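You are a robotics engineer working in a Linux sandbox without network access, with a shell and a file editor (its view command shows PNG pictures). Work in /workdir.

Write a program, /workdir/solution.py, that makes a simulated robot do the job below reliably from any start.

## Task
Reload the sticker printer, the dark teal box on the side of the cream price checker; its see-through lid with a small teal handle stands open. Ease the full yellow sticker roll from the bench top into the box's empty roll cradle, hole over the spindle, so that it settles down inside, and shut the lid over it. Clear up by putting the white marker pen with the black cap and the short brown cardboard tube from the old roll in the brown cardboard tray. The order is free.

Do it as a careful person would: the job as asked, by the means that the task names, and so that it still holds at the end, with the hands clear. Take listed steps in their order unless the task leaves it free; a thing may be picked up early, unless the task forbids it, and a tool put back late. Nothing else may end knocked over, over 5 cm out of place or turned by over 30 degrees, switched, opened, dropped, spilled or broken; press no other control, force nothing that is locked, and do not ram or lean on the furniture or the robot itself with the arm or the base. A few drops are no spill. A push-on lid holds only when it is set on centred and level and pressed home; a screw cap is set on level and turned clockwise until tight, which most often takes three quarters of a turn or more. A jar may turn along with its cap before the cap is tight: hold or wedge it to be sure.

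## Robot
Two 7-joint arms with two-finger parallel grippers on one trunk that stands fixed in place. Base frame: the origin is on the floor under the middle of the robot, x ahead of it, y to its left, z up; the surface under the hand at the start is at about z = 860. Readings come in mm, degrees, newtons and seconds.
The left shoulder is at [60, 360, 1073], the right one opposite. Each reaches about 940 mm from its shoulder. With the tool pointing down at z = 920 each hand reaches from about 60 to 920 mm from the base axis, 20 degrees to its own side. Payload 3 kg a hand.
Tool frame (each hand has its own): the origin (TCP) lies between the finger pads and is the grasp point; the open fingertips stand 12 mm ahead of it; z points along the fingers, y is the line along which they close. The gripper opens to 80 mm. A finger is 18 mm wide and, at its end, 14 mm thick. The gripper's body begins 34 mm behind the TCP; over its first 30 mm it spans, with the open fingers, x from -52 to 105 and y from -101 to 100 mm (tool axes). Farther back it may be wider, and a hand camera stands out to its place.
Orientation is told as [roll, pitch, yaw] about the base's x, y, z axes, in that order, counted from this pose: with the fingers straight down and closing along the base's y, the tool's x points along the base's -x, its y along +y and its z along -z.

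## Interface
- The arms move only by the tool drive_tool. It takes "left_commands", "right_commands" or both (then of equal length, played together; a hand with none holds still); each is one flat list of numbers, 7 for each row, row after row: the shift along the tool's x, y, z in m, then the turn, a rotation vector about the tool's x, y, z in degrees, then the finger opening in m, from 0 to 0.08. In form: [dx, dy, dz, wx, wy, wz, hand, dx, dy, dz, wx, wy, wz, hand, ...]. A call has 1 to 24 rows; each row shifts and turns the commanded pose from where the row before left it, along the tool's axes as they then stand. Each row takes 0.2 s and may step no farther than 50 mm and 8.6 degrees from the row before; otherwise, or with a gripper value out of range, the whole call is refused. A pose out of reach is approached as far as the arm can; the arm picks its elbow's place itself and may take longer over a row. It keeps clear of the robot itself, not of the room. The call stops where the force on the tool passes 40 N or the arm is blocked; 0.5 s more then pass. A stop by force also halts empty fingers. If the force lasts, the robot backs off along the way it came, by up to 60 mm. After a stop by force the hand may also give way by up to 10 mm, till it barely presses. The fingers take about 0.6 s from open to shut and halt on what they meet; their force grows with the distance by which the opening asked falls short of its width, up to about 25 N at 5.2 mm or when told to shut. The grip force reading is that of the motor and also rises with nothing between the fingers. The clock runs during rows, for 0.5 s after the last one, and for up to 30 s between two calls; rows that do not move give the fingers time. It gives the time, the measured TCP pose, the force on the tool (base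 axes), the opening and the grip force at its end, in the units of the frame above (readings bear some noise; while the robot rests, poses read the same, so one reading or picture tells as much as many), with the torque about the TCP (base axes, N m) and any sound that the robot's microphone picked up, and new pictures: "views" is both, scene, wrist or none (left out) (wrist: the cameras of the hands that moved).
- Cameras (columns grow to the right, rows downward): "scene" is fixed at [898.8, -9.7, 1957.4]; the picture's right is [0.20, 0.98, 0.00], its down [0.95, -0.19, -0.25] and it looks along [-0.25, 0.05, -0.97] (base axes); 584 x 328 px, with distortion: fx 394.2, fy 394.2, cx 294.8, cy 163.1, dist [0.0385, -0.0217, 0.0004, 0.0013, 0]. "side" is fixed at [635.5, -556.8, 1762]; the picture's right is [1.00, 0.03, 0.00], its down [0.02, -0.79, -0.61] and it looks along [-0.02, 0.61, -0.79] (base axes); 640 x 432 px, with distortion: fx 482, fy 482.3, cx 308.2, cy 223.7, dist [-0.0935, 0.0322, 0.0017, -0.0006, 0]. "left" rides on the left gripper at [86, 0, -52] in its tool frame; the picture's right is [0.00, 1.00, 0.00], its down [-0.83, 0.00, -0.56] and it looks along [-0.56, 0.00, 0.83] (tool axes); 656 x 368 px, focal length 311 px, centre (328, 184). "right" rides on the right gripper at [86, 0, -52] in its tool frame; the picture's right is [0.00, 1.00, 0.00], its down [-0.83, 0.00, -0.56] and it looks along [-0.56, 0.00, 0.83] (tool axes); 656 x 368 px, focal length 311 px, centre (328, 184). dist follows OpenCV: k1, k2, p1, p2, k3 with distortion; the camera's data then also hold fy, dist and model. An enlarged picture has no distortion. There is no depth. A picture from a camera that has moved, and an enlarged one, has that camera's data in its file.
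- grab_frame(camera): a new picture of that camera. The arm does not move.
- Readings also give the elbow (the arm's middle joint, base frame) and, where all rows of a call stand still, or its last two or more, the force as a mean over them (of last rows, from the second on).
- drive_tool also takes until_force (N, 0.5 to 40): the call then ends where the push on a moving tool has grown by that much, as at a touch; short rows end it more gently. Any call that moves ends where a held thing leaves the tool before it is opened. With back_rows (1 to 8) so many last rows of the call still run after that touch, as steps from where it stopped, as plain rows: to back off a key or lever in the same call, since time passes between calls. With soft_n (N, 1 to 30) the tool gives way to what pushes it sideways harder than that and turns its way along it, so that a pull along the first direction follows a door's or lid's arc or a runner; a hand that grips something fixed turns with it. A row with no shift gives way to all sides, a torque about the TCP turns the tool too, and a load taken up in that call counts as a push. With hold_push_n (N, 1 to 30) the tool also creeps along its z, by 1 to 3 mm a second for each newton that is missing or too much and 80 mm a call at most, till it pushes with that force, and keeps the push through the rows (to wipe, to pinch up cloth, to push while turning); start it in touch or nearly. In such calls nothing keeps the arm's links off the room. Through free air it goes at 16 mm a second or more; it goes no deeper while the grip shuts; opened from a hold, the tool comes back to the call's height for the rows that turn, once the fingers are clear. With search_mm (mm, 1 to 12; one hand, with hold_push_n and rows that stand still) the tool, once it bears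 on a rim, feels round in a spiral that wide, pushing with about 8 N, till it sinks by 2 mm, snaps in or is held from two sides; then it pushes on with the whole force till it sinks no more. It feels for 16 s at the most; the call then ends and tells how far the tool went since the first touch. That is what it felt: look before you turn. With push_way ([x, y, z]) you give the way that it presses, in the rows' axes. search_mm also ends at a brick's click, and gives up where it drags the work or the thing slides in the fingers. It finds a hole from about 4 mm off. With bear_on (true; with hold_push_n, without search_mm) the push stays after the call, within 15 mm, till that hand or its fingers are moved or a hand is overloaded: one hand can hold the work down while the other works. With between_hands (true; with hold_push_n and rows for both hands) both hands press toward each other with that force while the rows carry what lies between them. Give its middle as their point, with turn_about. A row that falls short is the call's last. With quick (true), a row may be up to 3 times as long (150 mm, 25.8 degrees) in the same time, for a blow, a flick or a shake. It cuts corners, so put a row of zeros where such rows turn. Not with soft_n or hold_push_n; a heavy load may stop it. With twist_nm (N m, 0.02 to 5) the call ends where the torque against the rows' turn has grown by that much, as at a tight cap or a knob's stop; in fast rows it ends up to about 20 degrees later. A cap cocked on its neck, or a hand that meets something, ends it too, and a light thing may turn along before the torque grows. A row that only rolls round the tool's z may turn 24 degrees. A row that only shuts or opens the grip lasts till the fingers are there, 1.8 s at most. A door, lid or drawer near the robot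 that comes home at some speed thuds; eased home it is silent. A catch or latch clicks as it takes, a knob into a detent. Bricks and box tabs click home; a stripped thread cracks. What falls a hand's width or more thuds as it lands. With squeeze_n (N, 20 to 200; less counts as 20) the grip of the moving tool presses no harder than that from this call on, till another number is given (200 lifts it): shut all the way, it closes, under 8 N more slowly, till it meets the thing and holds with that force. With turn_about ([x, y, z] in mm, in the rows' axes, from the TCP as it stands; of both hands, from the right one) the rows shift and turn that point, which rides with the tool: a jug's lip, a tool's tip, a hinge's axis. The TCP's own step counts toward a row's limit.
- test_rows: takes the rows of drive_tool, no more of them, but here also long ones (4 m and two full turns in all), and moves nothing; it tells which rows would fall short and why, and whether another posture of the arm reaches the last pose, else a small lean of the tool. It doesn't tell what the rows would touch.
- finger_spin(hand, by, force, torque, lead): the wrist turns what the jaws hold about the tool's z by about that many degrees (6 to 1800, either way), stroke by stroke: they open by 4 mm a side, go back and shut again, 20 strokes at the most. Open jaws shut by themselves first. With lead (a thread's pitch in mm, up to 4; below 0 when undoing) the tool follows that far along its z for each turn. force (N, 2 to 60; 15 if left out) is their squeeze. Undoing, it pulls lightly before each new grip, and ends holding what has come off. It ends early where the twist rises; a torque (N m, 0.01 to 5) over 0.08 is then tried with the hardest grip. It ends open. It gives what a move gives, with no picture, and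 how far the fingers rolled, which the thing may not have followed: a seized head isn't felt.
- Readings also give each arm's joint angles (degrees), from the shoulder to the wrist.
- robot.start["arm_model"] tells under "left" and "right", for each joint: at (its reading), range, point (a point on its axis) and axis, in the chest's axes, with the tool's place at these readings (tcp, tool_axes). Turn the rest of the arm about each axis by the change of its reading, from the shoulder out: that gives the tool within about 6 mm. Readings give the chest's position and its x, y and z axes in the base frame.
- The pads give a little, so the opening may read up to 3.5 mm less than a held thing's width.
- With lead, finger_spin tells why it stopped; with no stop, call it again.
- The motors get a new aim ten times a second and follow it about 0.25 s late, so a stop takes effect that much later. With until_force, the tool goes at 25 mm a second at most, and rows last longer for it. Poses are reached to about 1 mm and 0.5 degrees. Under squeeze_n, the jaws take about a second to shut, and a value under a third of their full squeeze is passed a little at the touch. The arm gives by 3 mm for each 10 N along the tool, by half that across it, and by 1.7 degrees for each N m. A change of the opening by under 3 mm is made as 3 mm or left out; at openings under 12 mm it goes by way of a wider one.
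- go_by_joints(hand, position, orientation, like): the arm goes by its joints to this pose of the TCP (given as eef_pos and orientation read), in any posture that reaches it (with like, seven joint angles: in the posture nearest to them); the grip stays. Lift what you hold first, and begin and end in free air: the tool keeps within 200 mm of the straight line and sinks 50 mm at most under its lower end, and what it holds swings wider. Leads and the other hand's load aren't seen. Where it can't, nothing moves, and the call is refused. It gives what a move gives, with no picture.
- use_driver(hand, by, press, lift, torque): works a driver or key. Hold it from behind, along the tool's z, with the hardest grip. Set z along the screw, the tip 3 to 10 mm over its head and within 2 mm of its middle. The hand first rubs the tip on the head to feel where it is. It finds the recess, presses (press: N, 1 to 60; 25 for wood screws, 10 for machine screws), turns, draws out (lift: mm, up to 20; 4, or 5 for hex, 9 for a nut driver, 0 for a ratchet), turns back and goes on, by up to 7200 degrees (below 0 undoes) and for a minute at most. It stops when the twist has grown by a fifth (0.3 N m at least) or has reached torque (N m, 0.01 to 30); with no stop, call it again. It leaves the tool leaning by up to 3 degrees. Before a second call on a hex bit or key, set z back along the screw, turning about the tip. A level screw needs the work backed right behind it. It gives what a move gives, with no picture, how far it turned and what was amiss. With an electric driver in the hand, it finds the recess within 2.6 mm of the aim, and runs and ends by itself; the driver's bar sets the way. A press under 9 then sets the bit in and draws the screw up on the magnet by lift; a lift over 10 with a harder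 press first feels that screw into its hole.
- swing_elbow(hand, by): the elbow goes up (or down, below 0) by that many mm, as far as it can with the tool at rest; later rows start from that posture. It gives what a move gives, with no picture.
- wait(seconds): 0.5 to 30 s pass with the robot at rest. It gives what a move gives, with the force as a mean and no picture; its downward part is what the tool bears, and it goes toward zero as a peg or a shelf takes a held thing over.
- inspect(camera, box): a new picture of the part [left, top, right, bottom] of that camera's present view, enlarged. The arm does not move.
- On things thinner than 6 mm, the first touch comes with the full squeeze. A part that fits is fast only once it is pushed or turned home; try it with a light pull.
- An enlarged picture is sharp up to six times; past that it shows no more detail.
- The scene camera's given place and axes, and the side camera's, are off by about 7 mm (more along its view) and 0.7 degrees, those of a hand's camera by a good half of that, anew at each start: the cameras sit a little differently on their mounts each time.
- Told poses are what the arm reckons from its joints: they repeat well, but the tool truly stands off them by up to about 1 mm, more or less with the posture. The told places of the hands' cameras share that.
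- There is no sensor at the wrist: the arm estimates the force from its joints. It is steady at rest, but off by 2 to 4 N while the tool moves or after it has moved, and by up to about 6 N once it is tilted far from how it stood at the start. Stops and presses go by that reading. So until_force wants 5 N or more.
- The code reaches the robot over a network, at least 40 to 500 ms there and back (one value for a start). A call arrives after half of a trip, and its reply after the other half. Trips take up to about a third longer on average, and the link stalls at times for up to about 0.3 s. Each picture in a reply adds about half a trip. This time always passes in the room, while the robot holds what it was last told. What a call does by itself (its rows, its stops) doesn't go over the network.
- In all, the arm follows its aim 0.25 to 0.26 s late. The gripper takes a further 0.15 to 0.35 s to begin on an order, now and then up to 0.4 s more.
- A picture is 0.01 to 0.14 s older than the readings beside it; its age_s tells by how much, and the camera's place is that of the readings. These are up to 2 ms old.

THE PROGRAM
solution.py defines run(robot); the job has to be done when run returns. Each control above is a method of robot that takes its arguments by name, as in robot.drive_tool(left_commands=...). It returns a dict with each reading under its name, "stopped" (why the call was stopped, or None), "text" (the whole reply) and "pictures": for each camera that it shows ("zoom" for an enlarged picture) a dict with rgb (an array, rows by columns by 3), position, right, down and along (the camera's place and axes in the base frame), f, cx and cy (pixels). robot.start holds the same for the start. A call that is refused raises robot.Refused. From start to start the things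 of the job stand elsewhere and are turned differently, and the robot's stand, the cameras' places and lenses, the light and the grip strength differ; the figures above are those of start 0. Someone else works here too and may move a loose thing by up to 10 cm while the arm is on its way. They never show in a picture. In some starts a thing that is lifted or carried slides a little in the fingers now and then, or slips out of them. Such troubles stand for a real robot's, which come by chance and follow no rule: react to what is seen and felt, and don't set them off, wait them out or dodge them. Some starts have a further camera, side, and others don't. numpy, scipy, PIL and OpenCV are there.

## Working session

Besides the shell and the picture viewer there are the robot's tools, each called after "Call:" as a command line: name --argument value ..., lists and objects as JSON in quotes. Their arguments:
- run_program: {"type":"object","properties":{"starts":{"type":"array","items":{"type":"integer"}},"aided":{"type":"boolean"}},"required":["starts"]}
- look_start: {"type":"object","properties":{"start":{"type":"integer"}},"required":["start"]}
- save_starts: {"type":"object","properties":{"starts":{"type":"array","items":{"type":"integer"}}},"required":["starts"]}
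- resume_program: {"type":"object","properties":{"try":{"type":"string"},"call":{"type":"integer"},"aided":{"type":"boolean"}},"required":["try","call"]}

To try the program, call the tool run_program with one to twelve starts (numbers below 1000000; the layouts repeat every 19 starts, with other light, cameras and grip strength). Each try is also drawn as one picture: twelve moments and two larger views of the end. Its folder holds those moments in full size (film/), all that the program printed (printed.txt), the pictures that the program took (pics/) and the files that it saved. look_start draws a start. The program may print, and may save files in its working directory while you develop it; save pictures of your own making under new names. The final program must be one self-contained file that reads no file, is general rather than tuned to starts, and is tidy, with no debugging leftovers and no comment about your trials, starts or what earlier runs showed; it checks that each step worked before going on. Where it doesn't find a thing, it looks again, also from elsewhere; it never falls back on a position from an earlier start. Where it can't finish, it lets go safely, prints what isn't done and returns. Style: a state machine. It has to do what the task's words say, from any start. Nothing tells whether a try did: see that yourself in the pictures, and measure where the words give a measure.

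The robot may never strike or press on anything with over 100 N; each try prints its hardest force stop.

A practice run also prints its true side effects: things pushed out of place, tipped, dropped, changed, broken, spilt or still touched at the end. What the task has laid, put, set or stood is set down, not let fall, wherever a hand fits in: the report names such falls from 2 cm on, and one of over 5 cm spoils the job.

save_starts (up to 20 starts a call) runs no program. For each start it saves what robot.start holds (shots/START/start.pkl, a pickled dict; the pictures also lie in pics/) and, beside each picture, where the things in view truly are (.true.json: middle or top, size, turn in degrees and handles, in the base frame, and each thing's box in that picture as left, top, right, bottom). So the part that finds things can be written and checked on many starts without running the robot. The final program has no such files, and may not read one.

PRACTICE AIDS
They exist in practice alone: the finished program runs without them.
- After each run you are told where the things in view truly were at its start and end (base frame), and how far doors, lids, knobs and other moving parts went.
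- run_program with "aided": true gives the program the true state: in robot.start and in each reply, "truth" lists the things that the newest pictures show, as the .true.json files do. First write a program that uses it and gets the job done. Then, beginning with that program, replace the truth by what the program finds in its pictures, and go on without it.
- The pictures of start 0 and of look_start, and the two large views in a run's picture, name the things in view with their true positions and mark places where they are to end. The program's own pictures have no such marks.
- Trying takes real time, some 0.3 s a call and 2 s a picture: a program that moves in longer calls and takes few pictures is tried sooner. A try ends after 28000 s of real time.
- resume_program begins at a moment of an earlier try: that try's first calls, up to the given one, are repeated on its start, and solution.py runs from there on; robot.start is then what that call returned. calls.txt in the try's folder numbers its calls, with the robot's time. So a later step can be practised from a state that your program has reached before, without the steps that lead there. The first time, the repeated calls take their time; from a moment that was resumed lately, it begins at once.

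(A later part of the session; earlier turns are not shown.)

View /tmp/m.png

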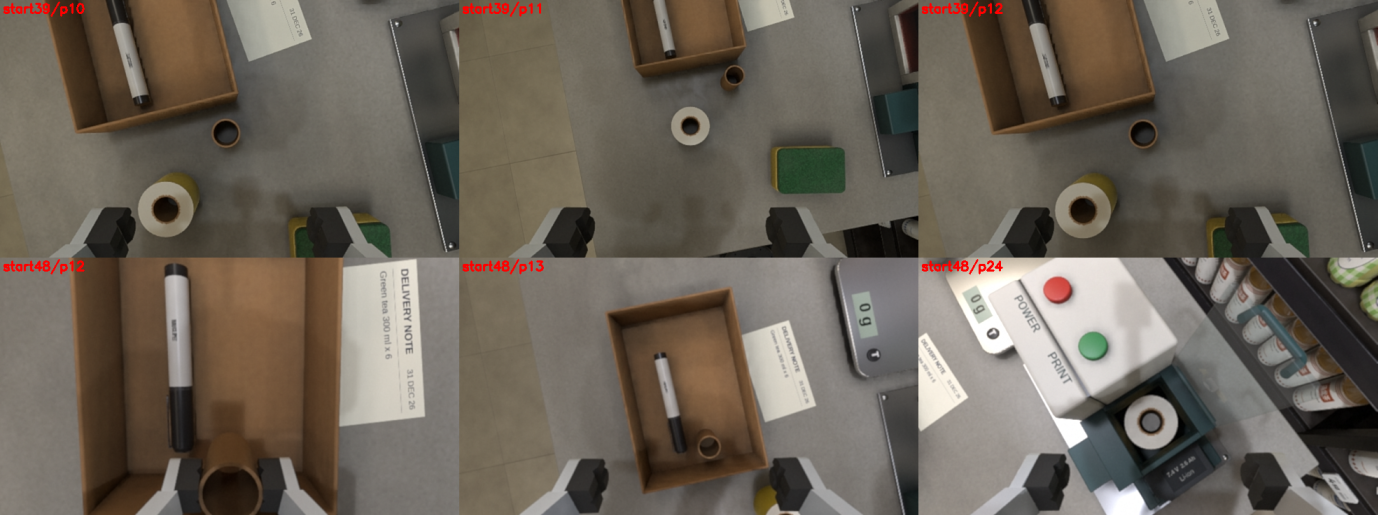

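```bash
cd /workdir/dev; wc -l src/*.py; cat src/a_head.py src/b_vision.py
```

```text
  192 src/a_head.py
  411 src/b_vision.py
  218 src/c_plan.py
  143 src/d_arm.py
  411 src/e_job.py
 1375 total
"""Reload the sticker printer and clear the marker pen and the old tube into the tray.

The hand cameras find everything.  A state machine (class Job) picks the next
open part of the job, does it, checks it and goes back to look again whenever
something was moved, slipped or did not work.  Lengths are mm, angles degrees.
"""
import itertools
from dataclasses import dataclass, replace
from functools import lru_cache

import cv2
import numpy as np
from scipy.ndimage import maximum_filter1d
from scipy.optimize import least_squares
from scipy.spatial.transform import Rotation

# ---------------------------------------------------------------- dimensions

BENCH = 860.0
UP = np.array([0.0, 0.0, 1.0])

CYLINDERS = {"roll": (26.0, 44.0), "tube": (13.5, 44.0), "pen": (9.0, 135.0)}  # radius, length
PEN_CAP, PEN_PLUG = 48.7, 8.2
PEN_CONTRASTS = np.array([0.75, 0.2, 0.15, 0.45, 0.35])  # least steps in brightness, see pen_contrasts
TRAY, TRAY_WALL = np.array([215.0, 150.0, 55.0]), 3.0
SPONGE, SPONGE_FOAM = np.array([90.0, 60.0, 32.0]), 24.0  # its green pad lies on the foam

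# The printer's frame lies on the bench under the spindle, x towards the buttons.
SPINDLE_RADIUS, SPINDLE_TOP = 9.0, 77.0
CRADLE_FLOOR, CRADLE_RIM = 45.0, 96.0
GREEN_BUTTON, RED_BUTTON = np.array([69.5, 7.0, 155.0]), np.array([125.5, 7.0, 155.0])
HINGE, LID_OPEN = np.array([0.0, -49.0, 99.0]), 105.0
HANDLE_ARM, HANDLE_LEAD = 95.7, 12.4  # the handle's bar: distance from the hinge, angle ahead of the lid
PRINTER_BLOCKS = (  # x from, x to, y from, y to, top
    (-90, 178, -62, 105, 4),      # base plate
    (-88, -37, -56, 62, 56),      # battery and its dock
    (-37, 37, -52, 58, 96),       # printer box
    (-29, 29, 58, 102, 32),       # sticker chute
    (37, 161, -52, 62, 156),      # price checker
    (-37, 37, -98, -47, 208),     # open lid
)

# Boxes (low corner, high corner) in the tool frame; a finger's y counts from its pad.
FINGER = (((-9, 0, -9), (9, 14, 10.5)), ((-10.5, 7, -36), (10.5, 25, -9)))
HAND = (
    ((-19, -102, -105), (19, 102, -34)),   # body
    ((-53, -16, -81), (-28, 16, -44)),     # counterweight
    ((66, -16, -84), (105, 16, -49)),      # camera
    ((-46, -46, -200), (46, 46, -105)),    # wrist
)
CAMERA_AT = np.array([86.0, 0.0, -52.0])
CAMERA_AXES = np.array([[0, 1, 0], [-0.827, 0, -0.5622], [-0.5622, 0, 0.827]])
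PAD_OUTLINE = np.array([  # a pad's outline as the hand's camera sees it
    [6.8, 10.3, 10.3], [6.8, -0.3, 10.2], [3.2, 0, 10.7], [2.7, 0, 8.7], [-1.8, 0, 10.8],
    [-5.7, 0, 9.6], [-7.6, 0, 5.1], [-3.6, 0, 0.3], [-7.4, 0, 0.0], [-7.5, 0, -6.1]])

SHOULDER = np.array([60.0, 360.0, 1073.0])  # the left one
FLANGE, WRIST_OFFSET, REACH = 207.0, 88.0, 710.0
WIND = (-22.0, 270.0)  # what the last joint allows, see wind()

GRIP_DEPTH = {"roll": -1.5, "tube": 7.0}  # the TCP below the top of a standing item
TIP_GAP = 2.0                             # the fingertips above the bench
RELEASE = 10.0                            # how much wider than an item the fingers open to let go
SLANT = {"roll": 22.0, "tube": 6.0, "pen": 30.0}  # how far off its resting pose an item may be let go
ROOM = {(10, 22): 0, (6, 16): 5, (4, 10): 14, (2, 8): 30}  # (gap to other things, spare opening): cost

OPEN, HOVER, TOUCH = 80.0, 45.0, 7.0      # opening; height from which the hand feels its way down; force (N)
GRIP = {"roll": (0, 200), "tube": (23, 20), "pen": (0, 200)}  # opening asked, most squeeze: the tube is frail
TILTS = np.arange(-25, 56, 5)
CAMERA_TILT = 34.0                        # the tilt at which the camera looks straight down
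SEAT_HEADING, SEAT_TILT = -33.0, 45.0     # the hand passes between the price checker and the open lid
LID_HEADING, LID_POSTURE = -180.0, [30, 15, -30, 100, 8, 72, 0]  # the elbow stays on the bench's side
FINGERS_ON_RIM, FINGERS_ON_HANDLE = 13.5, 13.5  # the TCP above what the fingers then rest on
NUDGES = np.array([[0, 0], [0, 0], [2.5, 0], [-2.5, 0], [0, 2.5], [0, -2.5]])

REST = {"left": np.array([520.0, 360, 1220, 25, 0, 15]),
        "right": np.array([540.0, -180, 1230, -10, 0, 15])}  # its elbow keeps away from the shelves
ALOFT = 1165.0  # a TCP height at which the arm may swing by its joints
STAGING = {"left": np.array([660.0, 270, ALOFT]), "right": np.array([680.0, -20, ALOFT])}
CALIBRATION_POSES = np.array([[700, 90, 1060, 0, 0, 34], [640, 160, 1060, 0, 0, 34], [760, 20, 1100, 0, 0, 34.0]])
PRINTER_LOOKS = ((720, -230, 0), (760, -310, 0), (660, -160, 0), (820, -200, 0))
# In the printer's frame:
TRAY_LOOKS = ((240, 375, 0), (300, 400, 0), (160, 350, 0))
BENCH_LOOKS = ((30, 400, 0), (240, 450, 0), (60, 220, 0), (-70, 470, 0), (-40, 30, 0), (250, 220, 0))
WORK_AREA = np.array([[-162, -140], [450, 590]])
HANDY = np.array([30.0, 360.0, 0])

MOST_TRIES, MOST_STEPS = 8, 250
PARTS = {"roll": "the roll isn't in the cradle", "lid": "the lid isn't shut",
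         "pen": "the pen isn't in the tray", "tube": "the tube isn't in the tray"}


# ------------------------------------------------------------------- helpers

def heading(angle):
    return np.array([np.cos(np.radians(angle)), np.sin(np.radians(angle)), 0.0])


def bearing(vector):
    return float(np.degrees(np.arctan2(vector[1], vector[0])))


def wrap(angle):
    return (angle + 180.0) % 360.0 - 180.0


def about_z(angle):
    return np.column_stack([heading(angle), heading(angle + 90), UP])


def apart(a, b):
    """Distance between two places, seen from above."""
    return float(np.hypot(a[0] - b[0], a[1] - b[1]))


def ramp(values, zero, one):
    return np.clip((values - zero) / (one - zero), 0, 1)


def corners(low, high):
    return np.array(list(itertools.product(*zip(low, high))), float)


def box_of(size, base=0.0):
    """Corners of an upright box round the z axis, from this height to its top."""
    return corners((-size[0] / 2, -size[1] / 2, base), size * [0.5, 0.5, 1])


def circle(radius, count):
    angles = np.arange(count) * 2 * np.pi / count
    return radius * np.column_stack([np.cos(angles), np.sin(angles), np.zeros(count)])


def climb(score, start, steps, halvings=5):
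    """Pattern search for a maximum; returns the place and its score."""
    best, steps = np.array(start, float), np.array(steps, float)
    top = score(best)
    for _ in range(halvings):
        for _ in range(12):
            trials = best + np.vstack([np.diag(steps), -np.diag(steps)])
            scores = [score(trial) for trial in trials]
            if max(scores) <= top:
                break
            best, top = trials[int(np.argmax(scores))], max(scores)
        steps = steps / 2
    return best, top


@dataclass
class Block:
    """A box-like thing, or the printer: its foot point and heading."""
    foot: np.ndarray
    yaw: float

    def to_base(self, points):
        return np.asarray(points, float) @ about_z(self.yaw).T + self.foot

    def to_local(self, points):
        return (np.asarray(points, float) - self.foot) @ about_z(self.yaw)


@dataclass
class Item:
    """The roll, the tube or the pen: a cylinder that stands or lies."""
    name: str
    centre: np.ndarray
    yaw: float = 0.0
    standing: bool = False

    @property
    def radius(self):
        return CYLINDERS[self.name][0]

    @property
    def length(self):
        return CYLINDERS[self.name][1]

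    @property
    def axis(self):
        return UP if self.standing else heading(self.yaw)

    @property
    def half_height(self):
        return self.length / 2 if self.standing else self.radius

    def surface(self, rings=2):
        ring = circle(self.radius, 20)
        if not self.standing:
            ring = ring[:, ::-1] @ about_z(self.yaw).T
        steps = np.linspace(-0.5, 0.5, rings) * self.length
        return self.centre + np.vstack([ring + step * self.axis for step in steps])


# -------------------------------------------------------------------- vision

@dataclass
class Mount:
    """How a hand camera differs from what the robot tells, and how it shows the bench's grey."""
    shift: np.ndarray
    twist: float
    grey: np.ndarray

    def from_tool(self, points):
        return ((points - CAMERA_AT) @ CAMERA_AXES.T - self.shift) @ about_z(self.twist)


class View:
    """A hand camera's picture with its geometry and its colours relative to the bench."""

    def __init__(self, picture, mount, gap):
        told = np.array([picture[key] for key in ("right", "down", "along")], float)
        self.origin = np.asarray(picture["position"], float) + mount.shift @ told
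        self.axes = about_z(mount.twist).T @ told
        self.focal = picture["f"]
        self.middle = np.array([picture["cx"], picture["cy"]]) - 0.5
        rgb = cv2.GaussianBlur(np.asarray(picture["rgb"], np.float32), (0, 0), 0.8)
        self.rgb = (rgb / mount.grey + 0.04).astype(np.float32)
        self.light = np.log(self.rgb.mean(axis=2))
        self.red = np.log(self.rgb[..., 0] / self.rgb[..., 1])
        self.blue = np.log(self.rgb[..., 2] / self.rgb[..., 1])
        self.clear = np.ones(self.light.shape, np.float32)
        for (low, high), side in itertools.product(FINGER, (1, -1)):
            finger = (corners(low, high) + [0, gap / 2, 0]) * [1, side, 1]
            self.clear *= 1 - self.fill(self.pixels(mount.from_tool(finger)), 3)

    @property
    def yellow(self):
        return ramp(-self.blue - 1.5 * self.red, 0.25, 0.45) * ramp(self.red, -0.2, -0.1)

    @property
    def brown(self):
        return ramp(self.red, 0.06, 0.14) * ramp(-self.blue, 0.08, 0.18) * (1 - self.yellow)

    @property
    def green(self):
        return ramp(-self.red, 0.2, 0.32) * ramp(-self.blue, 0.03, 0.12)

    @property
    def crimson(self):
        return ramp(self.red, 0.28, 0.42) * ramp(self.blue + 0.5 * self.red, 0.0, 0.1)

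    def pixels(self, seen):
        return self.middle + self.focal * seen[..., :2] / np.maximum(seen[..., 2:], 1.0)

    def project(self, points):
        return self.pixels((points - self.origin) @ self.axes.T)

    def on_plane(self, pixels, height):
        flat = (np.asarray(pixels, float) - self.middle) / self.focal
        rays = flat @ self.axes[:2] + self.axes[2]
        return self.origin + rays * (height - self.origin[2]) / np.minimum(rays[..., 2:], -1e-3)

    def fill(self, pixels, grow=0):
        """Mask of the pixels' convex hull."""
        mask = np.zeros(self.light.shape, np.uint8)
        cv2.fillConvexPoly(mask, cv2.convexHull(np.clip(pixels, -3000, 3000).round().astype(np.int32)), 1)
        return cv2.dilate(mask, np.ones((2 * grow + 1,) * 2, np.uint8))

    def without(self, shapes):
        """Mask of the pixels that show neither a finger nor one of these convex shapes."""
        mask = self.clear.copy()
        for shape in shapes:
            if ((shape - self.origin) @ self.axes[2]).min() > 5:
                mask *= 1 - self.fill(self.project(shape), 2)
        return mask

    def sample(self, image, points):
        """The image where the points show; NaN outside it and behind the fingers."""
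        pixels = self.project(points)
        values = read(image, pixels)
        values[read(self.clear, pixels) < 0.99] = np.nan
        return values

    def shows(self, points, known):
        """Share of the points that fall on the mask of usable pixels."""
        return float(read(known, self.project(points)).mean())

    def blobs(self, mask, height, smallest, largest):
        """Centres, on a level plane, of the mask's patches whose area there (mm2) is in range."""
        count, _, stats, middles = cv2.connectedComponentsWithStats((mask > 0.5).astype(np.uint8))
        found = []
        for label in sorted(range(1, count), key=lambda k: -stats[k, cv2.CC_STAT_AREA])[:40]:
            centre, right, below = self.on_plane(middles[label] + [[0, 0], [1, 0], [0, 1]], height)
            area = stats[label, cv2.CC_STAT_AREA] * np.linalg.norm(np.cross(right - centre, below - centre))
            if smallest <= area <= largest:
                found.append(centre)
        return found

    def seeds(self, mask, height, spacing, where):
        """Evenly spaced places on a level plane that the mask shows and `where` accepts."""
        places = self.on_plane(np.argwhere(mask * self.clear > 0.5)[:, ::-1], height)
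        places = places[where(places)]
        cells = np.round(places[:, :2] / spacing).astype(np.int64) @ [100000, 1]
        return places[np.unique(cells, return_index=True)[1]]


def read(image, pixels, border=cv2.BORDER_CONSTANT):
    """Bilinear samples of an image at an array of pixel places."""
    flat = np.clip(pixels, -1e4, 1e4).reshape(-1, 2).astype(np.float32)
    padded = np.vstack([flat, np.zeros((-len(flat) % 256, 2), np.float32)]).reshape(-1, 256, 2)
    values = cv2.remap(image, padded, None, cv2.INTER_LINEAR, borderMode=border)
    return values.reshape((-1,) + image.shape[2:])[:len(flat)].reshape(pixels.shape[:-1] + image.shape[2:])


def known_mean(values, least=0.3):
    """Mean along the last axis of what is in view; NaN where too little is."""
    seen = np.isfinite(values)
    mean = np.where(seen, values, 0).sum(axis=-1) / np.maximum(seen.sum(axis=-1), 1)
    return np.where(seen.mean(axis=-1) >= least, mean, np.nan)


def calibrate(picture, gap):
    """The camera's mount, from where its own finger pads show over the bench, and how well they fit."""
    rgb = np.asarray(picture["rgb"], np.float32)
    height, width = rgb.shape[:2]
    middle = rgb[:height * 2 // 3, width // 4:width * 3 // 4].reshape(-1, 3) + 1
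    tint = np.log(middle[:, [0, 2]] / middle[:, [1]])
    odd = np.abs(tint - np.median(tint, axis=0)).max(axis=1)
    grey = np.median(middle[odd <= np.percentile(odd, 40)], axis=0)
    view = View(picture, Mount(np.zeros(3), 0.0, grey), gap)
    blend = np.linspace(0.2, 0.8, 3)[:, None, None]
    edges = np.array([(PAD_OUTLINE + [0, gap / 2, 0]) * [1, side, 1] for side in (1, -1)])

    def contrast(guess, light, reach):
        outline = view.pixels(Mount(guess[:3], guess[3], grey).from_tool(edges))
        along = np.diff(outline, axis=1)
        normal = along[..., ::-1] * np.array([[[-1, 1]], [[1, -1]]]) / np.linalg.norm(along, axis=2, keepdims=True)
        points = outline[:, :-1] + blend[..., None] * along
        outside, inside = (read(light, points + k * normal, cv2.BORDER_REPLICATE) for k in (reach, -reach))
        return float(np.tanh(outside - inside).mean())

    soft = cv2.GaussianBlur(view.light, (0, 0), 2.5)
    grid = itertools.product(np.arange(-9, 9.1, 1.5), np.arange(-9, 9.1, 1.5), np.arange(-9, 9.1, 3), [0])
    start = max((np.array(guess) for guess in grid), key=lambda guess: contrast(guess, soft, 3))
    start, _ = climb(lambda guess: contrast(guess, soft, 3), start, [1, 1, 2, 0.4], 2)
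    best, score = climb(lambda guess: contrast(guess, view.light, 1.2), start, [0.5, 0.5, 1, 0.2])
    return Mount(best[:3], best[3], grey), score


def fit_outline(view, weight, shape, starts, steps, tether=0.0):
    """Pose at which a convex shape covers most weight (+1 its colour, -1 others, 0 unknown).

    The tether holds it to the first start.  Returns the pose, the weight per covered pixel
    and the share of the shape that is in sight.
    """
    sums = np.cumsum(np.pad(weight, 1), axis=1).astype(np.float32)
    blend = ((np.arange(24) + 0.5) / 24)[:, None, None]

    def outline(pose):
        return cv2.convexHull(view.project(shape(pose)).astype(np.float32))[:, 0]

    def covered(pose):
        hull = outline(pose)
        sides = np.roll(hull, -1, axis=0) - hull
        rows = read(sums, hull + blend * sides + [0.5, 1], cv2.BORDER_REPLICATE)
        return float(rows.mean(axis=0) @ sides[:, 1] - tether * np.abs(np.subtract(pose, starts[0])).sum())

    fits = [climb(covered, start, steps) for start in sorted(starts, key=covered, reverse=True)[:3]]
    pose, total = max(fits, key=lambda fit: fit[1])
    area = max(cv2.contourArea(outline(pose)), 1.0)
    return pose, total / area, float(((weight != 0) * view.fill(outline(pose))).sum()) / area


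def fit_disc(view, centre, radius, height_sd=0.01):
    """Centre of a bright level disc from its edge, or None if the edge isn't that circle."""
    spokes, guess = circle(1.0, 72), np.array(centre, float)
    for reach in (0.3, 0.15, 0.1):
        span = radius + max(reach * radius, 2.5) * np.linspace(-1, 1, 41)
        profile = view.sample(view.rgb, guess + spokes[:, None] * span[:, None])[..., 2]
        slope = profile[:, :-4] - profile[:, 4:]
        whole = np.isfinite(slope).all(axis=1)
        if whole.sum() < 20:
            return None
        slope = np.maximum(slope[whole] - 0.7 * slope[whole].max(axis=1, keepdims=True), 0) + 1e-9
        edge = slope @ span[2:-2] / slope.sum(axis=1)
        rays = guess + spokes[whole] * edge[:, None] - view.origin

        def misses(trial):
            points = view.origin + rays * (trial[2] - view.origin[2]) / rays[:, 2:]
            return np.linalg.norm(points - trial, axis=1) - radius

        guess = least_squares(lambda trial: np.append(misses(trial), (trial[2] - centre[2]) / height_sd),
                              guess, loss="cauchy", f_scale=0.5).x
    return guess if (np.abs(misses(guess)) < 1.3).mean() > 0.65 else None


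def find_spindle(view, near):
    """Centre of the spindle's bright top in the dark cradle, close to where it is expected."""
    shifts = np.array(list(itertools.product(np.arange(-12, 13, 2), np.arange(-12, 13, 2), [0])))
    places = (near + shifts)[:, None]
    contrast = (known_mean(view.sample(view.light, places + circle(SPINDLE_RADIUS - 2.5, 12)), 0.9)
                - known_mean(view.sample(view.light, places + circle(SPINDLE_RADIUS + 3.5, 12)), 0.9))
    contrast = np.nan_to_num(contrast)
    if contrast.max() < 0.45:
        return None
    return fit_disc(view, places[contrast.argmax(), 0], SPINDLE_RADIUS)


def find_printer(view):
    """The printer's frame, from the price checker's two buttons and, where it shows, the spindle."""
    height = BENCH + GREEN_BUTTON[2]
    pitch = np.linalg.norm(RED_BUTTON - GREEN_BUTTON)
    pairs = [(green, red) for green in view.blobs(view.green * view.clear, height, 150, 800)
             for red in view.blobs(view.crimson * view.clear, height, 150, 800)
             if abs(apart(green, red) - pitch) < 6
             and known_mean(view.sample(view.light, (green + red) / 2 + circle(8, 8))) > -0.2]
    if not pairs:
        return None
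    green, red = min(pairs, key=lambda pair: abs(apart(*pair) - pitch))
    yaw = bearing(red - green)
    printer = Block(green - about_z(yaw) @ GREEN_BUTTON, yaw)
    spindle = find_spindle(view, printer.foot + SPINDLE_TOP * UP)
    if spindle is None:
        return printer
    yaw = bearing((green + red) / 2 - spindle) - bearing(GREEN_BUTTON + RED_BUTTON)
    return Block(np.array([spindle[0], spindle[1], BENCH]), yaw)


def block_at(pose):
    return Block(np.array([pose[0], pose[1], BENCH]), pose[2])


def find_block(view, colour, known, shape, where):
    """The tray or the sponge, by the part that has its colour, where the whole of it shows."""
    area = np.ptp(shape[:, 0]) * np.ptp(shape[:, 1])
    for centre in view.blobs(colour * known, BENCH + shape[:, 2].mean(), 0.7 * area, 3 * area):
        if where(centre):
            starts = [(centre[0], centre[1], yaw) for yaw in range(-90, 90, 15)]
            pose, cover, sight = fit_outline(view, (2 * colour - 1) * known, lambda p: block_at(p).to_base(shape),
                                             starts, (12, 12, 6))
            if sight > 0.8 and cover > 0.6 * sight and in_picture(view, block_at(pose).to_base(shape)):
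                return block_at(pose)
    return None


def in_picture(view, points):
    return view.shows(points, np.ones_like(view.clear)) > 0.99


def tray_was_moved(view, known, tray):
    """Whether the part of the tray that should show tells against its place."""
    box = tray.to_base(box_of(TRAY))
    if ((box - view.origin) @ view.axes[2]).min() < 20 or (known * view.fill(view.project(box))).mean() < 0.03:
        return False
    pose, cover, sight = fit_outline(view, (2 * view.brown - 1) * known, lambda p: block_at(p).to_base(box_of(TRAY)),
                                     [(tray.foot[0], tray.foot[1], tray.yaw)], (4, 4, 1), tether=60.0)
    return apart(pose, tray.foot) > 10 or abs(pose[2] - tray.yaw) > 4 or cover < 0.5 * sight


def fit_item(view, name, weight, near, standing, floor=BENCH):
    """The roll or the tube, standing or lying, by its outline; with the share of it that has its colour."""
    def item(pose):
        upright = Item(name, np.zeros(3), pose[2], standing)
        return replace(upright, centre=np.array([pose[0], pose[1], floor + upright.half_height]))

    starts = [(near[0], near[1], yaw) for yaw in ([0] if standing else range(0, 180, 15))]
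    pose, cover, sight = fit_outline(view, weight, lambda p: item(p).surface(), starts, (5, 5, 0 if standing else 8))
    return item(pose), cover / max(sight, 0.7)


def hole_depth(view, item):
    """How much darker the middle of a standing item's top is than its surroundings; NaN if out of sight."""
    top = item.centre + item.half_height * UP
    around = known_mean(view.sample(view.light, top + circle(item.radius + 6, 16)))
    return float(around - known_mean(view.sample(view.light, top + circle(5, 8)), 0.9))


def find_tube(view, known, where):
    """The brown tube on the bench, standing or lying."""
    brown = view.brown * known
    closed = cv2.morphologyEx(brown, cv2.MORPH_CLOSE, np.ones((3, 3), np.uint8))
    for contour in cv2.findContours((closed > 0.5).astype(np.uint8), cv2.RETR_EXTERNAL, cv2.CHAIN_APPROX_SIMPLE)[0]:
        brown = np.maximum(brown, view.fill(contour[:, 0]) * ramp(view.light, -0.8, -1.1) * known)
    best, top = None, 0.55
    for centre in view.blobs(brown, BENCH + 20, 250, 3500)[:6]:
        if not where(centre):
            continue
        tube, fit = fit_item(view, "tube", (2 * brown - 1) * known, centre, True)
        if fit < 0.5 or hole_depth(view, tube) < 0.7:
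            tube, fit = fit_item(view, "tube", (2 * brown - 1) * known, centre, False)
        if fit > top and known_mean(view.sample(view.brown, tube.surface(5))) > 0.3:
            best, top = tube, fit
    return best


def find_tube_in_tray(view, tray):
    """The tube in the tray, by its dark hole."""
    length = CYLINDERS["tube"][1]
    places = tray.to_base(grid(np.arange(-92, 93, 2), np.arange(-60, 61, 2), [TRAY_WALL + length]))[:, None]
    around = np.nan_to_num(view.sample(view.light, places + circle(17, 12)), nan=-9.0).min(axis=1)
    depth = np.nan_to_num(around - known_mean(view.sample(view.light, places + circle(7, 8))))
    if depth.max() < 0.3:
        return None
    return Item("tube", places[depth.argmax(), 0] - length / 2 * UP, standing=True)


def find_roll_top(view, height, where, height_sd=0.01):
    """Centre of the standing roll's top, a white ring round a brown hole, at about this height."""
    places = view.seeds((view.light < -0.25) | (view.brown > 0.5), height, 2.5, where)[:, None]
    if not len(places):
        return None
    blue = view.light + view.blue
    ring = view.sample(blue, places + circle(20, 16))
    inward = np.sort(np.nan_to_num(ring - view.sample(blue, places + circle(9, 16)), nan=9.0), axis=1)[:, 1]
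    outward = known_mean(np.minimum(ring - view.sample(blue, places + circle(31, 16)), 0.4))
    tint = known_mean(np.abs(view.sample(view.blue, places + circle(20, 16))))
    core = known_mean(view.sample(view.brown, places + circle(12, 16)))
    likely = (inward > 0.25) & (outward > 0.12) & (tint < 0.15) & (core > 0.12)
    if not likely.any():
        return None
    best = np.where(likely, np.minimum(inward, 0.8) + outward + core, 0).argmax()
    return fit_disc(view, places[best, 0], CYLINDERS["roll"][0], height_sd)


def find_roll(view, known, where):
    """The yellow roll on the bench, standing or lying."""
    length = CYLINDERS["roll"][1]
    top = find_roll_top(view, BENCH + length, where)
    if top is not None:
        return Item("roll", top - length / 2 * UP, standing=True)
    yellow = view.yellow * known
    for centre in view.blobs(yellow, BENCH + 26, 1200, 5000):
        if where(centre):
            end = ramp(view.light, 0.1, 0.3) * (1 - yellow)
            roll, fit = fit_item(view, "roll", (2 * yellow - 1 + 0.9 * end) * known, centre, False)
            if fit > 0.5:
                return roll
    return None


def pen_contrasts(view, centres, yaws):
    """For each pen pose, the steps in brightness between its cap, barrel and plug and what is beside them."""
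    radius, length = CYLINDERS["pen"]
    tip, neck, foot = length / 2, length / 2 - PEN_CAP, PEN_PLUG - length / 2
    axis = np.column_stack([np.cos(np.radians(yaws)), np.sin(np.radians(yaws)), 0 * yaws])
    aside = np.cross(axis, view.origin - centres)
    aside /= np.linalg.norm(aside, axis=1, keepdims=True)
    frames = np.stack([axis, aside, np.cross(aside, axis)], axis=1)

    def patch(along, across):
        local = [(a, b, np.sqrt(max(radius ** 2 - b ** 2, 0))) for a in along for b in across]
        return known_mean(view.sample(view.light, centres[:, None] + np.array(local) @ frames))

    def weakest(steps):
        return np.fmin.reduce(steps)

    on_cap, on_barrel = np.linspace(neck + 4, tip - 5, 5), np.linspace(foot + 4, neck - 4, 6)
    inner, outer = (3.5 - radius, radius - 3.5), (-radius - 3, radius + 3)
    cap, barrel = patch(on_cap, inner), patch(on_barrel, inner)
    return np.column_stack([
        barrel - cap,
        patch(on_cap, outer) - cap,
        barrel - patch(on_barrel, outer),
        weakest([patch((neck - 4,), (side,)) - patch((neck + 4,), (side,)) for side in inner]),
        weakest([patch((foot + 4,), (side,)) - patch((foot - 4,), (side,)) for side in inner]),
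    ])


def pen_likeness(view, centres, yaws):
    contrasts = np.nan_to_num(pen_contrasts(view, centres, yaws))
    return np.clip(contrasts, 0, 1).sum(axis=1) * (contrasts > PEN_CONTRASTS / 2)[:, :3].all(axis=1)


def fit_pen(view, pen):
    """The pen close to this pose, or None; one of its ends may be out of sight."""
    def moved(shifts):
        along, front, rear = shifts
        centre = pen.centre + about_z(pen.yaw) @ [along, (2 * front + rear) / 3, 0]
        return Item("pen", centre, pen.yaw + np.degrees((front - rear) / (0.6 * pen.length)))

    def contrasts(shifts):
        trial = moved(shifts)
        return pen_contrasts(view, trial.centre[None], np.array([trial.yaw]))[0]

    weights = np.isfinite(contrasts(np.zeros(3))) * np.array([1, 1, 2, 1, 1])
    best, _ = climb(lambda shifts: np.nan_to_num(contrasts(shifts)) @ weights, np.zeros(3), (3, 4, 4), 4)
    found = contrasts(best)
    if np.isnan(found[2]) or np.isnan(found[3:]).all() or (found < PEN_CONTRASTS).any():
        return None
    return moved(best)


def find_pen(view, known, where, floor=BENCH):
    """The pen, by its black cap, white barrel and black plug; its yaw points to the cap."""
    radius, length = CYLINDERS["pen"]
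    dark = (view.light < -0.5) & (view.brown < 0.5) & (view.green < 0.5)
    caps = view.seeds(dark * known, floor + radius, 4.0, where)
    if not len(caps):
        return None
    darker = (known_mean(view.sample(view.light, caps[:, None] + circle(20, 12)))
              - known_mean(view.sample(view.light, caps[:, None] + circle(3, 4))))
    caps = caps[np.argsort(-np.nan_to_num(darker))[:600]]
    turns = np.arange(0, 360, 5.0)
    centres = (caps[:, None] - (length - PEN_CAP) / 2 * circle(1.0, len(turns))).reshape(-1, 3)
    yaws = np.tile(turns, len(caps))
    score, pens = pen_likeness(view, centres, yaws), []
    for _ in range(8):
        best = score.argmax()
        if score[best] > 0:
            pens.append(fit_pen(view, Item("pen", centres[best], yaws[best])))
        score[(np.linalg.norm(centres - centres[best], axis=1) < 8) & (np.abs(wrap(yaws - yaws[best])) < 12)] = 0
    return max((pen for pen in pens if pen is not None and where(pen.centre)), default=None,
               key=lambda pen: pen_likeness(view, pen.centre[None], np.array([pen.yaw]))[0])
```

```bash
cd /workdir/dev; cat src/e_job.py
```

```text
# ----------------------------------------------------------------------- job

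class Job:
    """The state machine: each state does one step and returns the next state."""

    def __init__(self, robot):
        self.robot = robot
        self.left, self.right = Arm(robot, "left"), Arm(robot, "right")
        self.printer = self.tray = self.sponge = None
        self.items = dict.fromkeys(CYLINDERS)
        self.done, self.tries = set(), dict.fromkeys([*CYLINDERS, "lid"], 0)
        self.arm = self.name = self.goal = self.grasp = None

    def run(self):
        state = self.prepare
        for _ in range(MOST_STEPS):
            try:
                state = state()
            except (Mishap, self.robot.Refused) as trouble:
                print(f"{state.__name__}: {trouble}")
                state = self.recover if state != self.recover else self.choose
            if state is None:
                break
        self.withdraw()
        undone = [text for name, text in PARTS.items() if name not in self.done]
        print("Not done: " + "; ".join(undone) if undone else "The job is done.")

    # ---- what is known of the bench

    def printer_shapes(self):
        blocks = PRINTER_BLOCKS[:-1] if "lid" in self.done else PRINTER_BLOCKS
        return [self.printer.to_base(corners((x0, y0, 0), (x1, y1, top))) for x0, x1, y0, y1, top in blocks]

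    def tray_shapes(self):
        (x, y, z), wall = TRAY * [0.5, 0.5, 1], TRAY_WALL
        boxes = (((-x, -y, 0), (x, y, wall)), ((-x, -y, 0), (wall - x, y, z)), ((x - wall, -y, 0), (x, y, z)),
                 ((-x, -y, 0), (x, wall - y, z)), ((-x, y - wall, 0), (x, y, z)))
        return [self.tray.to_base(corners(low, high)) for low, high in boxes]

    def shapes(self, but=None):
        """Everything that stands on the bench, as sets of points."""
        shapes = [item.surface() for name, item in self.items.items() if item is not None and name != but]
        shapes += self.printer_shapes() if self.printer else []
        shapes += self.tray_shapes() if self.tray else []
        return shapes + ([self.sponge.to_base(box_of(SPONGE))] if self.sponge else [])

    def travel(self, arm, pose):
        other = self.left if arm is self.right else self.right
        relief = Relief(self.shapes())
        other.rest(relief)
        arm.travel(pose, relief)

    def on_bench(self, places):
        local = self.printer.to_local(places)[..., :2]
        return ((local > WORK_AREA[0]) & (local < WORK_AREA[1])).all(axis=-1)

    def in_tray(self, places):
        return (np.abs(self.tray.to_local(places)[..., :2]) < TRAY[:2] / 2).all(axis=-1)

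    def outside_tray(self, places):
        return self.on_bench(places) & (self.tray is None or ~self.in_tray(places))

    def hiding(self, arm, name):
        """The shapes that may hide this item from the arm's camera."""
        shapes = self.printer_shapes()[1:]
        shapes += [block.to_base(box_of(size)) for block, size in ((self.tray, TRAY), (self.sponge, SPONGE)) if block]
        if name == "tube" and self.items["roll"] is not None:
            shapes.append(self.items["roll"].surface())
        if arm.load is not None:
            shapes.append(arm.pose[:3] + arm.load.points() @ axes_of(arm.pose).T)
        return shapes

    def look(self, arm):
        """Takes a picture and brings what is known up to date with it."""
        view = arm.view()
        held = [] if arm.load is None else self.hiding(arm, None)[-1:]
        known = view.without(held + [item.surface() for item in self.items.values() if item])
        tray = find_block(view, view.brown, known, box_of(TRAY), self.on_bench)
        if tray or (self.tray and tray_was_moved(view, known, self.tray)):
            self.tray = tray
        self.sponge = find_block(view, view.green, known, box_of(SPONGE, SPONGE_FOAM), self.on_bench) or self.sponge
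        for name, finder in (("roll", find_roll), ("tube", find_tube), ("pen", find_pen)):
            if name in self.done or (arm.load is not None and arm.load.name == name):
                continue
            known = view.without(self.hiding(arm, name))
            old, new = self.items[name], finder(view, known, self.outside_tray)
            if old is None or any(item and view.shows(item.surface(5), known) > 0.85 for item in (old, new)):
                self.items[name] = new
        return view

    def find_tray(self, arm):
        for spot in TRAY_LOOKS:
            if self.tray is not None:
                return
            self.travel(arm, arm.above(self.printer.to_base(spot), 390))
            self.look(arm)
        if self.tray is None:
            raise Mishap("the tray isn't to be seen")

    # ---- getting ready

    def prepare(self):
        for arm in (self.left, self.right):
            arm.move(np.append(REST[arm.name][:3], arm.pose[3:]))
            arm.move(np.append(REST[arm.name][:4], [0, 0]), REST[arm.name])
            arm.rest_joints = arm.joints
        for arm in (self.right, self.left):
            fits = []
            for pose in CALIBRATION_POSES:
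                self.travel(arm, pose)
                fits.append(calibrate(arm.picture(), arm.gap))
                if fits[-1][1] > 0.45:
                    break
            arm.mount = max(fits, key=lambda fit: fit[1])[0]
            if arm is self.right:
                self.find_printer()
        return self.survey

    def find_printer(self):
        for spot in PRINTER_LOOKS:
            self.travel(self.right, self.right.above(np.array(spot), 430))
            self.printer = find_printer(self.right.view())
            if self.printer is not None:
                return
        raise Mishap("the printer isn't to be seen")

    def survey(self):
        self.find_tray(self.left)
        self.travel(self.left, self.left.above(self.printer.to_base(BENCH_LOOKS[0]), 390))
        self.look(self.left)
        return self.choose

    def choose(self):
        """Picks the next part of the job, leaving for later what is hard to get at."""
        todo = [name for name in ("pen", "tube", "roll") if name not in self.done and self.tries[name] < MOST_TRIES]
        if self.printer is None or self.left.mount is None:
            return None
        if "roll" in self.done and "lid" not in self.done and self.tries["lid"] < 3:
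            return self.shut_lid
        if not todo:
            return None
        self.name = min(todo, key=lambda name: self.tries[name] // 2 + (name == "pen" and self.crowded(name)))
        self.tries[self.name] += 1
        return self.search if self.items[self.name] is None else self.aim

    def crowded(self, name):
        item = self.items[name]
        grasps = plan_grasps(1, item, self.shapes(but=name), TILTS) if item else []
        return not grasps or grasps[0].cost > 15

    def search(self):
        """Looks for a missing item from one place after the other."""
        for spot in BENCH_LOOKS:
            arm = self.left if spot[1] > 100 else self.right
            self.travel(arm, arm.above(self.printer.to_base(spot), 390 - 50 * (self.tries[self.name] % 3)))
            self.look(arm)
            if self.items[self.name] is not None:
                return self.aim
        return self.check_cradle if self.name == "roll" else self.check_tray

    # ---- taking an item

    def aim(self):
        """Looks at the item from straight above until it lies still, then plans what to do with it."""
        self.find_tray(self.left)
        arm = self.right if self.name == "roll" else self.left
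        for _ in range(6):
            before = self.items[self.name]
            if before is None:
                return self.search
            self.travel(arm, arm.above(before.centre, max(250, before.centre[2] - BENCH + 200)))
            self.look(arm)
            if self.items[self.name] is not None and apart(self.items[self.name].centre, before.centre) < 8:
                return self.plan
        raise Mishap(f"the {self.name} doesn't lie still")

    def spots(self, arm, goal):
        if goal == "tray":
            places = self.tray.to_base(grid(np.arange(-84, 85, 12), np.arange(-48, 49, 12), [TRAY_WALL]))
            costs = 0.25 * np.abs(self.printer.to_local(places)[:, 1] - self.printer.to_local(self.tray.foot)[1]
                                  - (24 if self.name == "pen" else -30))
        else:
            places = self.printer.to_base(HANDY + grid(np.arange(-60, 61, 20), np.arange(-120, 121, 20), [0]))
            costs = 0.1 * np.linalg.norm(places - self.printer.to_base(HANDY), axis=1)
        return Spots(arm.side, self.name, places, costs, self.shapes(but=self.name))

    def plan(self):
        """Takes the item to its goal if a hand can; otherwise to a handier place on the bench."""
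        self.find_tray(self.left)
        item, shapes = self.items[self.name], self.shapes(but=self.name)
        if self.name == "roll":
            options = ([(self.right, "cradle")] if item.standing else []) + [(self.right, "bench"), (self.left, "bench")]
        else:
            options = [(self.left, "tray"), (self.right, "tray"), (self.left, "bench"), (self.right, "bench")]
        relief = Relief(self.shapes())
        for arm, goal in options:
            grasps = plan_grasps(arm.side, item, shapes, [SEAT_TILT] if goal == "cradle" else TILTS)
            if goal == "cradle":
                plans = [(grasp, None) for grasp in grasps]
            else:
                plans = plan_transfers(grasps, self.spots(arm, goal), self.name == "roll" or item.standing)
            for grasp, _ in plans[:8]:
                way = arm.route(arm.pose, raised(grasp.pose, HOVER), relief, None)
                if arm.can_follow([*way, grasp.pose]):
                    self.arm, self.goal, self.grasp = arm, goal, grasp
                    return self.approach
        raise Mishap(f"no hand can get at the {self.name}")

    def approach(self):
        """Goes to just above the grasp and checks from there that the item is where it was."""
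        arm, grasp, item = self.arm, self.grasp, self.items[self.name]
        clear = Relief(self.shapes()).lowest(grasp.pose[None], hand_points(OPEN), 8)[0] + 8
        self.travel(arm, raised(grasp.pose, max(HOVER, clear - grasp.pose[2])))
        view = arm.view()
        if self.name == "pen":
            seen = fit_pen(view, item)
        else:
            finder = find_roll if self.name == "roll" else find_tube
            seen = finder(view, view.without(self.hiding(arm, self.name)),
                          lambda places: np.linalg.norm((places - item.centre)[..., :2], axis=-1) < 30)
        if seen is None or apart(seen.centre, item.centre) > 5:
            self.items[self.name] = seen or item
            arm.move(raised(arm.pose, 40))
            self.look(arm)
            raise Mishap(f"the {self.name} is no longer where it was")
        turn = 0.0 if item.standing else wrap(2 * (seen.yaw - item.yaw)) / 2
        place = seen.centre + about_z(turn) @ (grasp.pose[:3] - item.centre)
        self.grasp = replace(grasp, pose=np.concatenate([place[:2], grasp.pose[2:]]))
        self.items[self.name] = replace(item, centre=seen.centre, yaw=item.yaw + turn)
        return self.take

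    def take(self):
        arm, grasp = self.arm, self.grasp
        arm.fingers(grasp.opening)
        arm.move(raised(grasp.pose, arm.pose[2] - grasp.pose[2]))
        arm.drive(grasp.pose, step=8, until_force=TOUCH)
        if arm.measured[2] > grasp.pose[2] + 4:
            raise Mishap(f"the hand met something on its way down to the {self.name}")
        opening, squeeze = GRIP[self.name]
        arm.fingers(opening, squeeze_n=squeeze)
        if not arm.holds(self.name):
            arm.fingers(grasp.opening)
            raise Mishap(f"the fingers missed the {self.name}")
        arm.load, self.items[self.name] = grasp.load, None
        arm.move(raised(arm.pose, 25), step=12)
        return self.seat_roll if self.goal == "cradle" else self.set_down

    # ---- putting it in its place

    def set_down(self):
        arm, load = self.arm, self.arm.load
        upright = self.name == "roll" or abs((axes_of(self.grasp.pose) @ load.axis)[2]) > 0.8
        for _ in range(4):
            self.find_tray(arm)
            spots, tray = self.spots(arm, self.goal), self.tray
            release, _ = spots.best(load, upright)
            if release is None:
                self.goal = "bench"
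                continue
            self.travel(arm, raised(release, HOVER))
            self.look(arm)
            if self.goal == "tray" and (self.tray is None or apart(self.tray.foot, tray.foot) > 5):
                continue
            arm.drive(release, step=8, until_force=TOUCH)
            arm.check_hold()
            if arm.measured[2] < release[2] + 12:
                self.let_go(load.landed(arm.pose, spots.floor))
                return self.check_tray if self.goal == "tray" else self.aim
            arm.move(raised(release, HOVER))
        raise Mishap(f"there is no free place for the {self.name}")

    def let_go(self, landed):
        arm = self.arm
        width, arm.load, self.items[self.name] = arm.load.width, None, landed
        arm.fingers(width + RELEASE)
        arm.move(raised(arm.pose, 60), step=15)
        arm.opening = OPEN

    def check_tray(self):
        self.find_tray(self.left)
        self.travel(self.left, self.left.above(self.tray.to_base([0, 0, 0]), 300))
        view = self.look(self.left)
        self.find_tray(self.left)
        floor = BENCH + TRAY_WALL
        if self.name == "pen":
            item = find_pen(view, view.clear, self.in_tray, floor)
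        else:
            item = find_tube_in_tray(view, self.tray)
        if item is None:
            self.items[self.name] = None
            raise Mishap(f"the {self.name} isn't to be seen in the tray")
        self.items[self.name] = item
        self.done.add(self.name)
        return self.choose

    def seat_roll(self):
        """Sights the spindle past the roll, then lowers the roll over it until the fingers meet the rim."""
        arm, length = self.arm, CYLINDERS["roll"][1]
        facing = self.printer.yaw + SEAT_HEADING
        for nudge in NUDGES:
            spindle = self.printer.to_base(SPINDLE_TOP * UP)
            sighting = np.append(spindle - 55 * heading(facing), [facing, 0, SEAT_TILT])
            sighting[2] = BENCH + CRADLE_RIM + length + 22
            if apart(arm.pose, sighting) > 70:
                self.travel(arm, sighting + np.append(self.printer.to_base([0, 110, 0]) - self.printer.foot, [0, 0, 0]))
            arm.move(sighting)
            view = arm.view()
            seen = find_spindle(view, spindle)
            top = find_roll_top(view, arm.measured[2], lambda p: np.linalg.norm(p - arm.measured[:3], axis=-1) < 25, 20)
            if seen is None or top is None:
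                break
            self.printer = replace(self.printer, foot=np.append(seen[:2], BENCH))
            hang = top - arm.measured[:3]
            over = np.concatenate([(seen - hang)[:2] + nudge, sighting[2:]])
            arm.move(over, step=15)
            seated = raised(over, BENCH + CRADLE_RIM + FINGERS_ON_RIM - over[2])
            arm.drive(raised(seated, -3), step=5, until_force=TOUCH)
            arm.check_hold()
            if arm.measured[2] + hang[2] - length < seen[2] - 6:
                self.let_go(None)
                return self.check_cradle
            arm.move(over, step=15)
        self.goal = "bench"
        return self.set_down

    def check_cradle(self):
        spindle = self.printer.to_base(SPINDLE_TOP * UP)
        facing = self.printer.yaw + SEAT_HEADING
        pose = np.append(spindle - 30 * heading(facing) + 135 * UP, [facing, 0, SEAT_TILT])
        if apart(self.right.pose, pose) < 60:
            self.right.move(pose)
        else:
            self.travel(self.right, pose)
        height = BENCH + CRADLE_FLOOR + CYLINDERS["roll"][1]
        top = find_roll_top(self.right.view(), height, lambda p: np.linalg.norm((p - spindle)[..., :2], axis=-1) < 25, 20)
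        if top is None or apart(top, spindle) > 7 or top[2] > height + 13:
            raise Mishap("the roll isn't down in the cradle")
        self.items["roll"] = None
        self.done.add("roll")
        return self.choose

    # ---- the lid

    def by_handle(self, angle, aside, above):
        """The pose of the shut, upright fingers by the handle when the lid is open by this angle."""
        turn = np.radians(angle + HANDLE_LEAD)
        place = HINGE + [-2, HANDLE_ARM * np.cos(turn) + aside, HANDLE_ARM * np.sin(turn) + above]
        return np.append(self.printer.to_base(place), [self.printer.yaw + LID_HEADING, 0, 0])

    def shut_lid(self):
        """Swings the lid over by its handle, eases it down from above and presses until its catch clicks."""
        arm = self.right
        self.tries["lid"] += 1
        behind = self.by_handle(LID_OPEN, -34, 0)
        relief = Relief(self.shapes())
        self.left.rest(relief)
        arm.swing(raised(behind, ALOFT - behind[2]), LID_POSTURE, relief)
        arm.fingers(0)
        arm.heard = ""
        arcs = ([behind], [self.by_handle(angle, -17.5, 0) for angle in np.arange(LID_OPEN, 41, -7)],
                [self.by_handle(42, -26, 24), self.by_handle(42, 0, 24)],
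                [self.by_handle(angle, 0, FINGERS_ON_HANDLE) for angle in (42, 35, 28, 21, 14, 8, 3)])
        for arc in arcs:
            if arm.drive(*arc, step=8, until_force=25):
                raise Mishap("the lid doesn't swing")
        shut = self.by_handle(0, 0, FINGERS_ON_HANDLE)
        for _ in range(6):  # the arm gives, so each step presses about 8 N harder
            if "click" in arm.heard or arm.drive(raised(arm.pose, -2.5), step=1):
                break
        home = abs(arm.measured[2] - shut[2]) < 4
        arm.move(raised(shut, 70), step=20)
        if not home or "click" not in arm.heard:
            raise Mishap("the lid's catch hasn't taken")
        self.done.add("lid")
        return self.choose

    # ---- trouble

    def recover(self):
        """Frees the hands after a mishap."""
        for arm in (self.left, self.right):
            if arm.load is not None:
                self.lower_and_let_go(arm)
            if arm.pose[2] < REST[arm.name][2] - 100:
                arm.drive(raised(arm.pose, 50), step=15)
            if arm.opening != OPEN:
                arm.fingers(OPEN)
        self.right.rest(Relief(self.shapes()))
        return self.choose

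    def lower_and_let_go(self, arm):
        """Sets what the arm holds down on whatever is under it."""
        floor = Relief(self.shapes()).lowest(arm.pose[None], arm.load.points(), 0)[0]
        arm.drive(raised(arm.pose, min(floor - arm.pose[2], 0)), step=8, until_force=TOUCH)
        arm.fingers(arm.load.width + RELEASE)
        arm.load = None

    def withdraw(self):
        for arm in (self.right, self.left):
            try:
                if arm.load is not None:
                    self.lower_and_let_go(arm)
                arm.rest(Relief(self.shapes()))
            except (Mishap, self.robot.Refused) as trouble:
                print(f"withdraw: {trouble}")


def run(robot):
    Job(robot).run()
```

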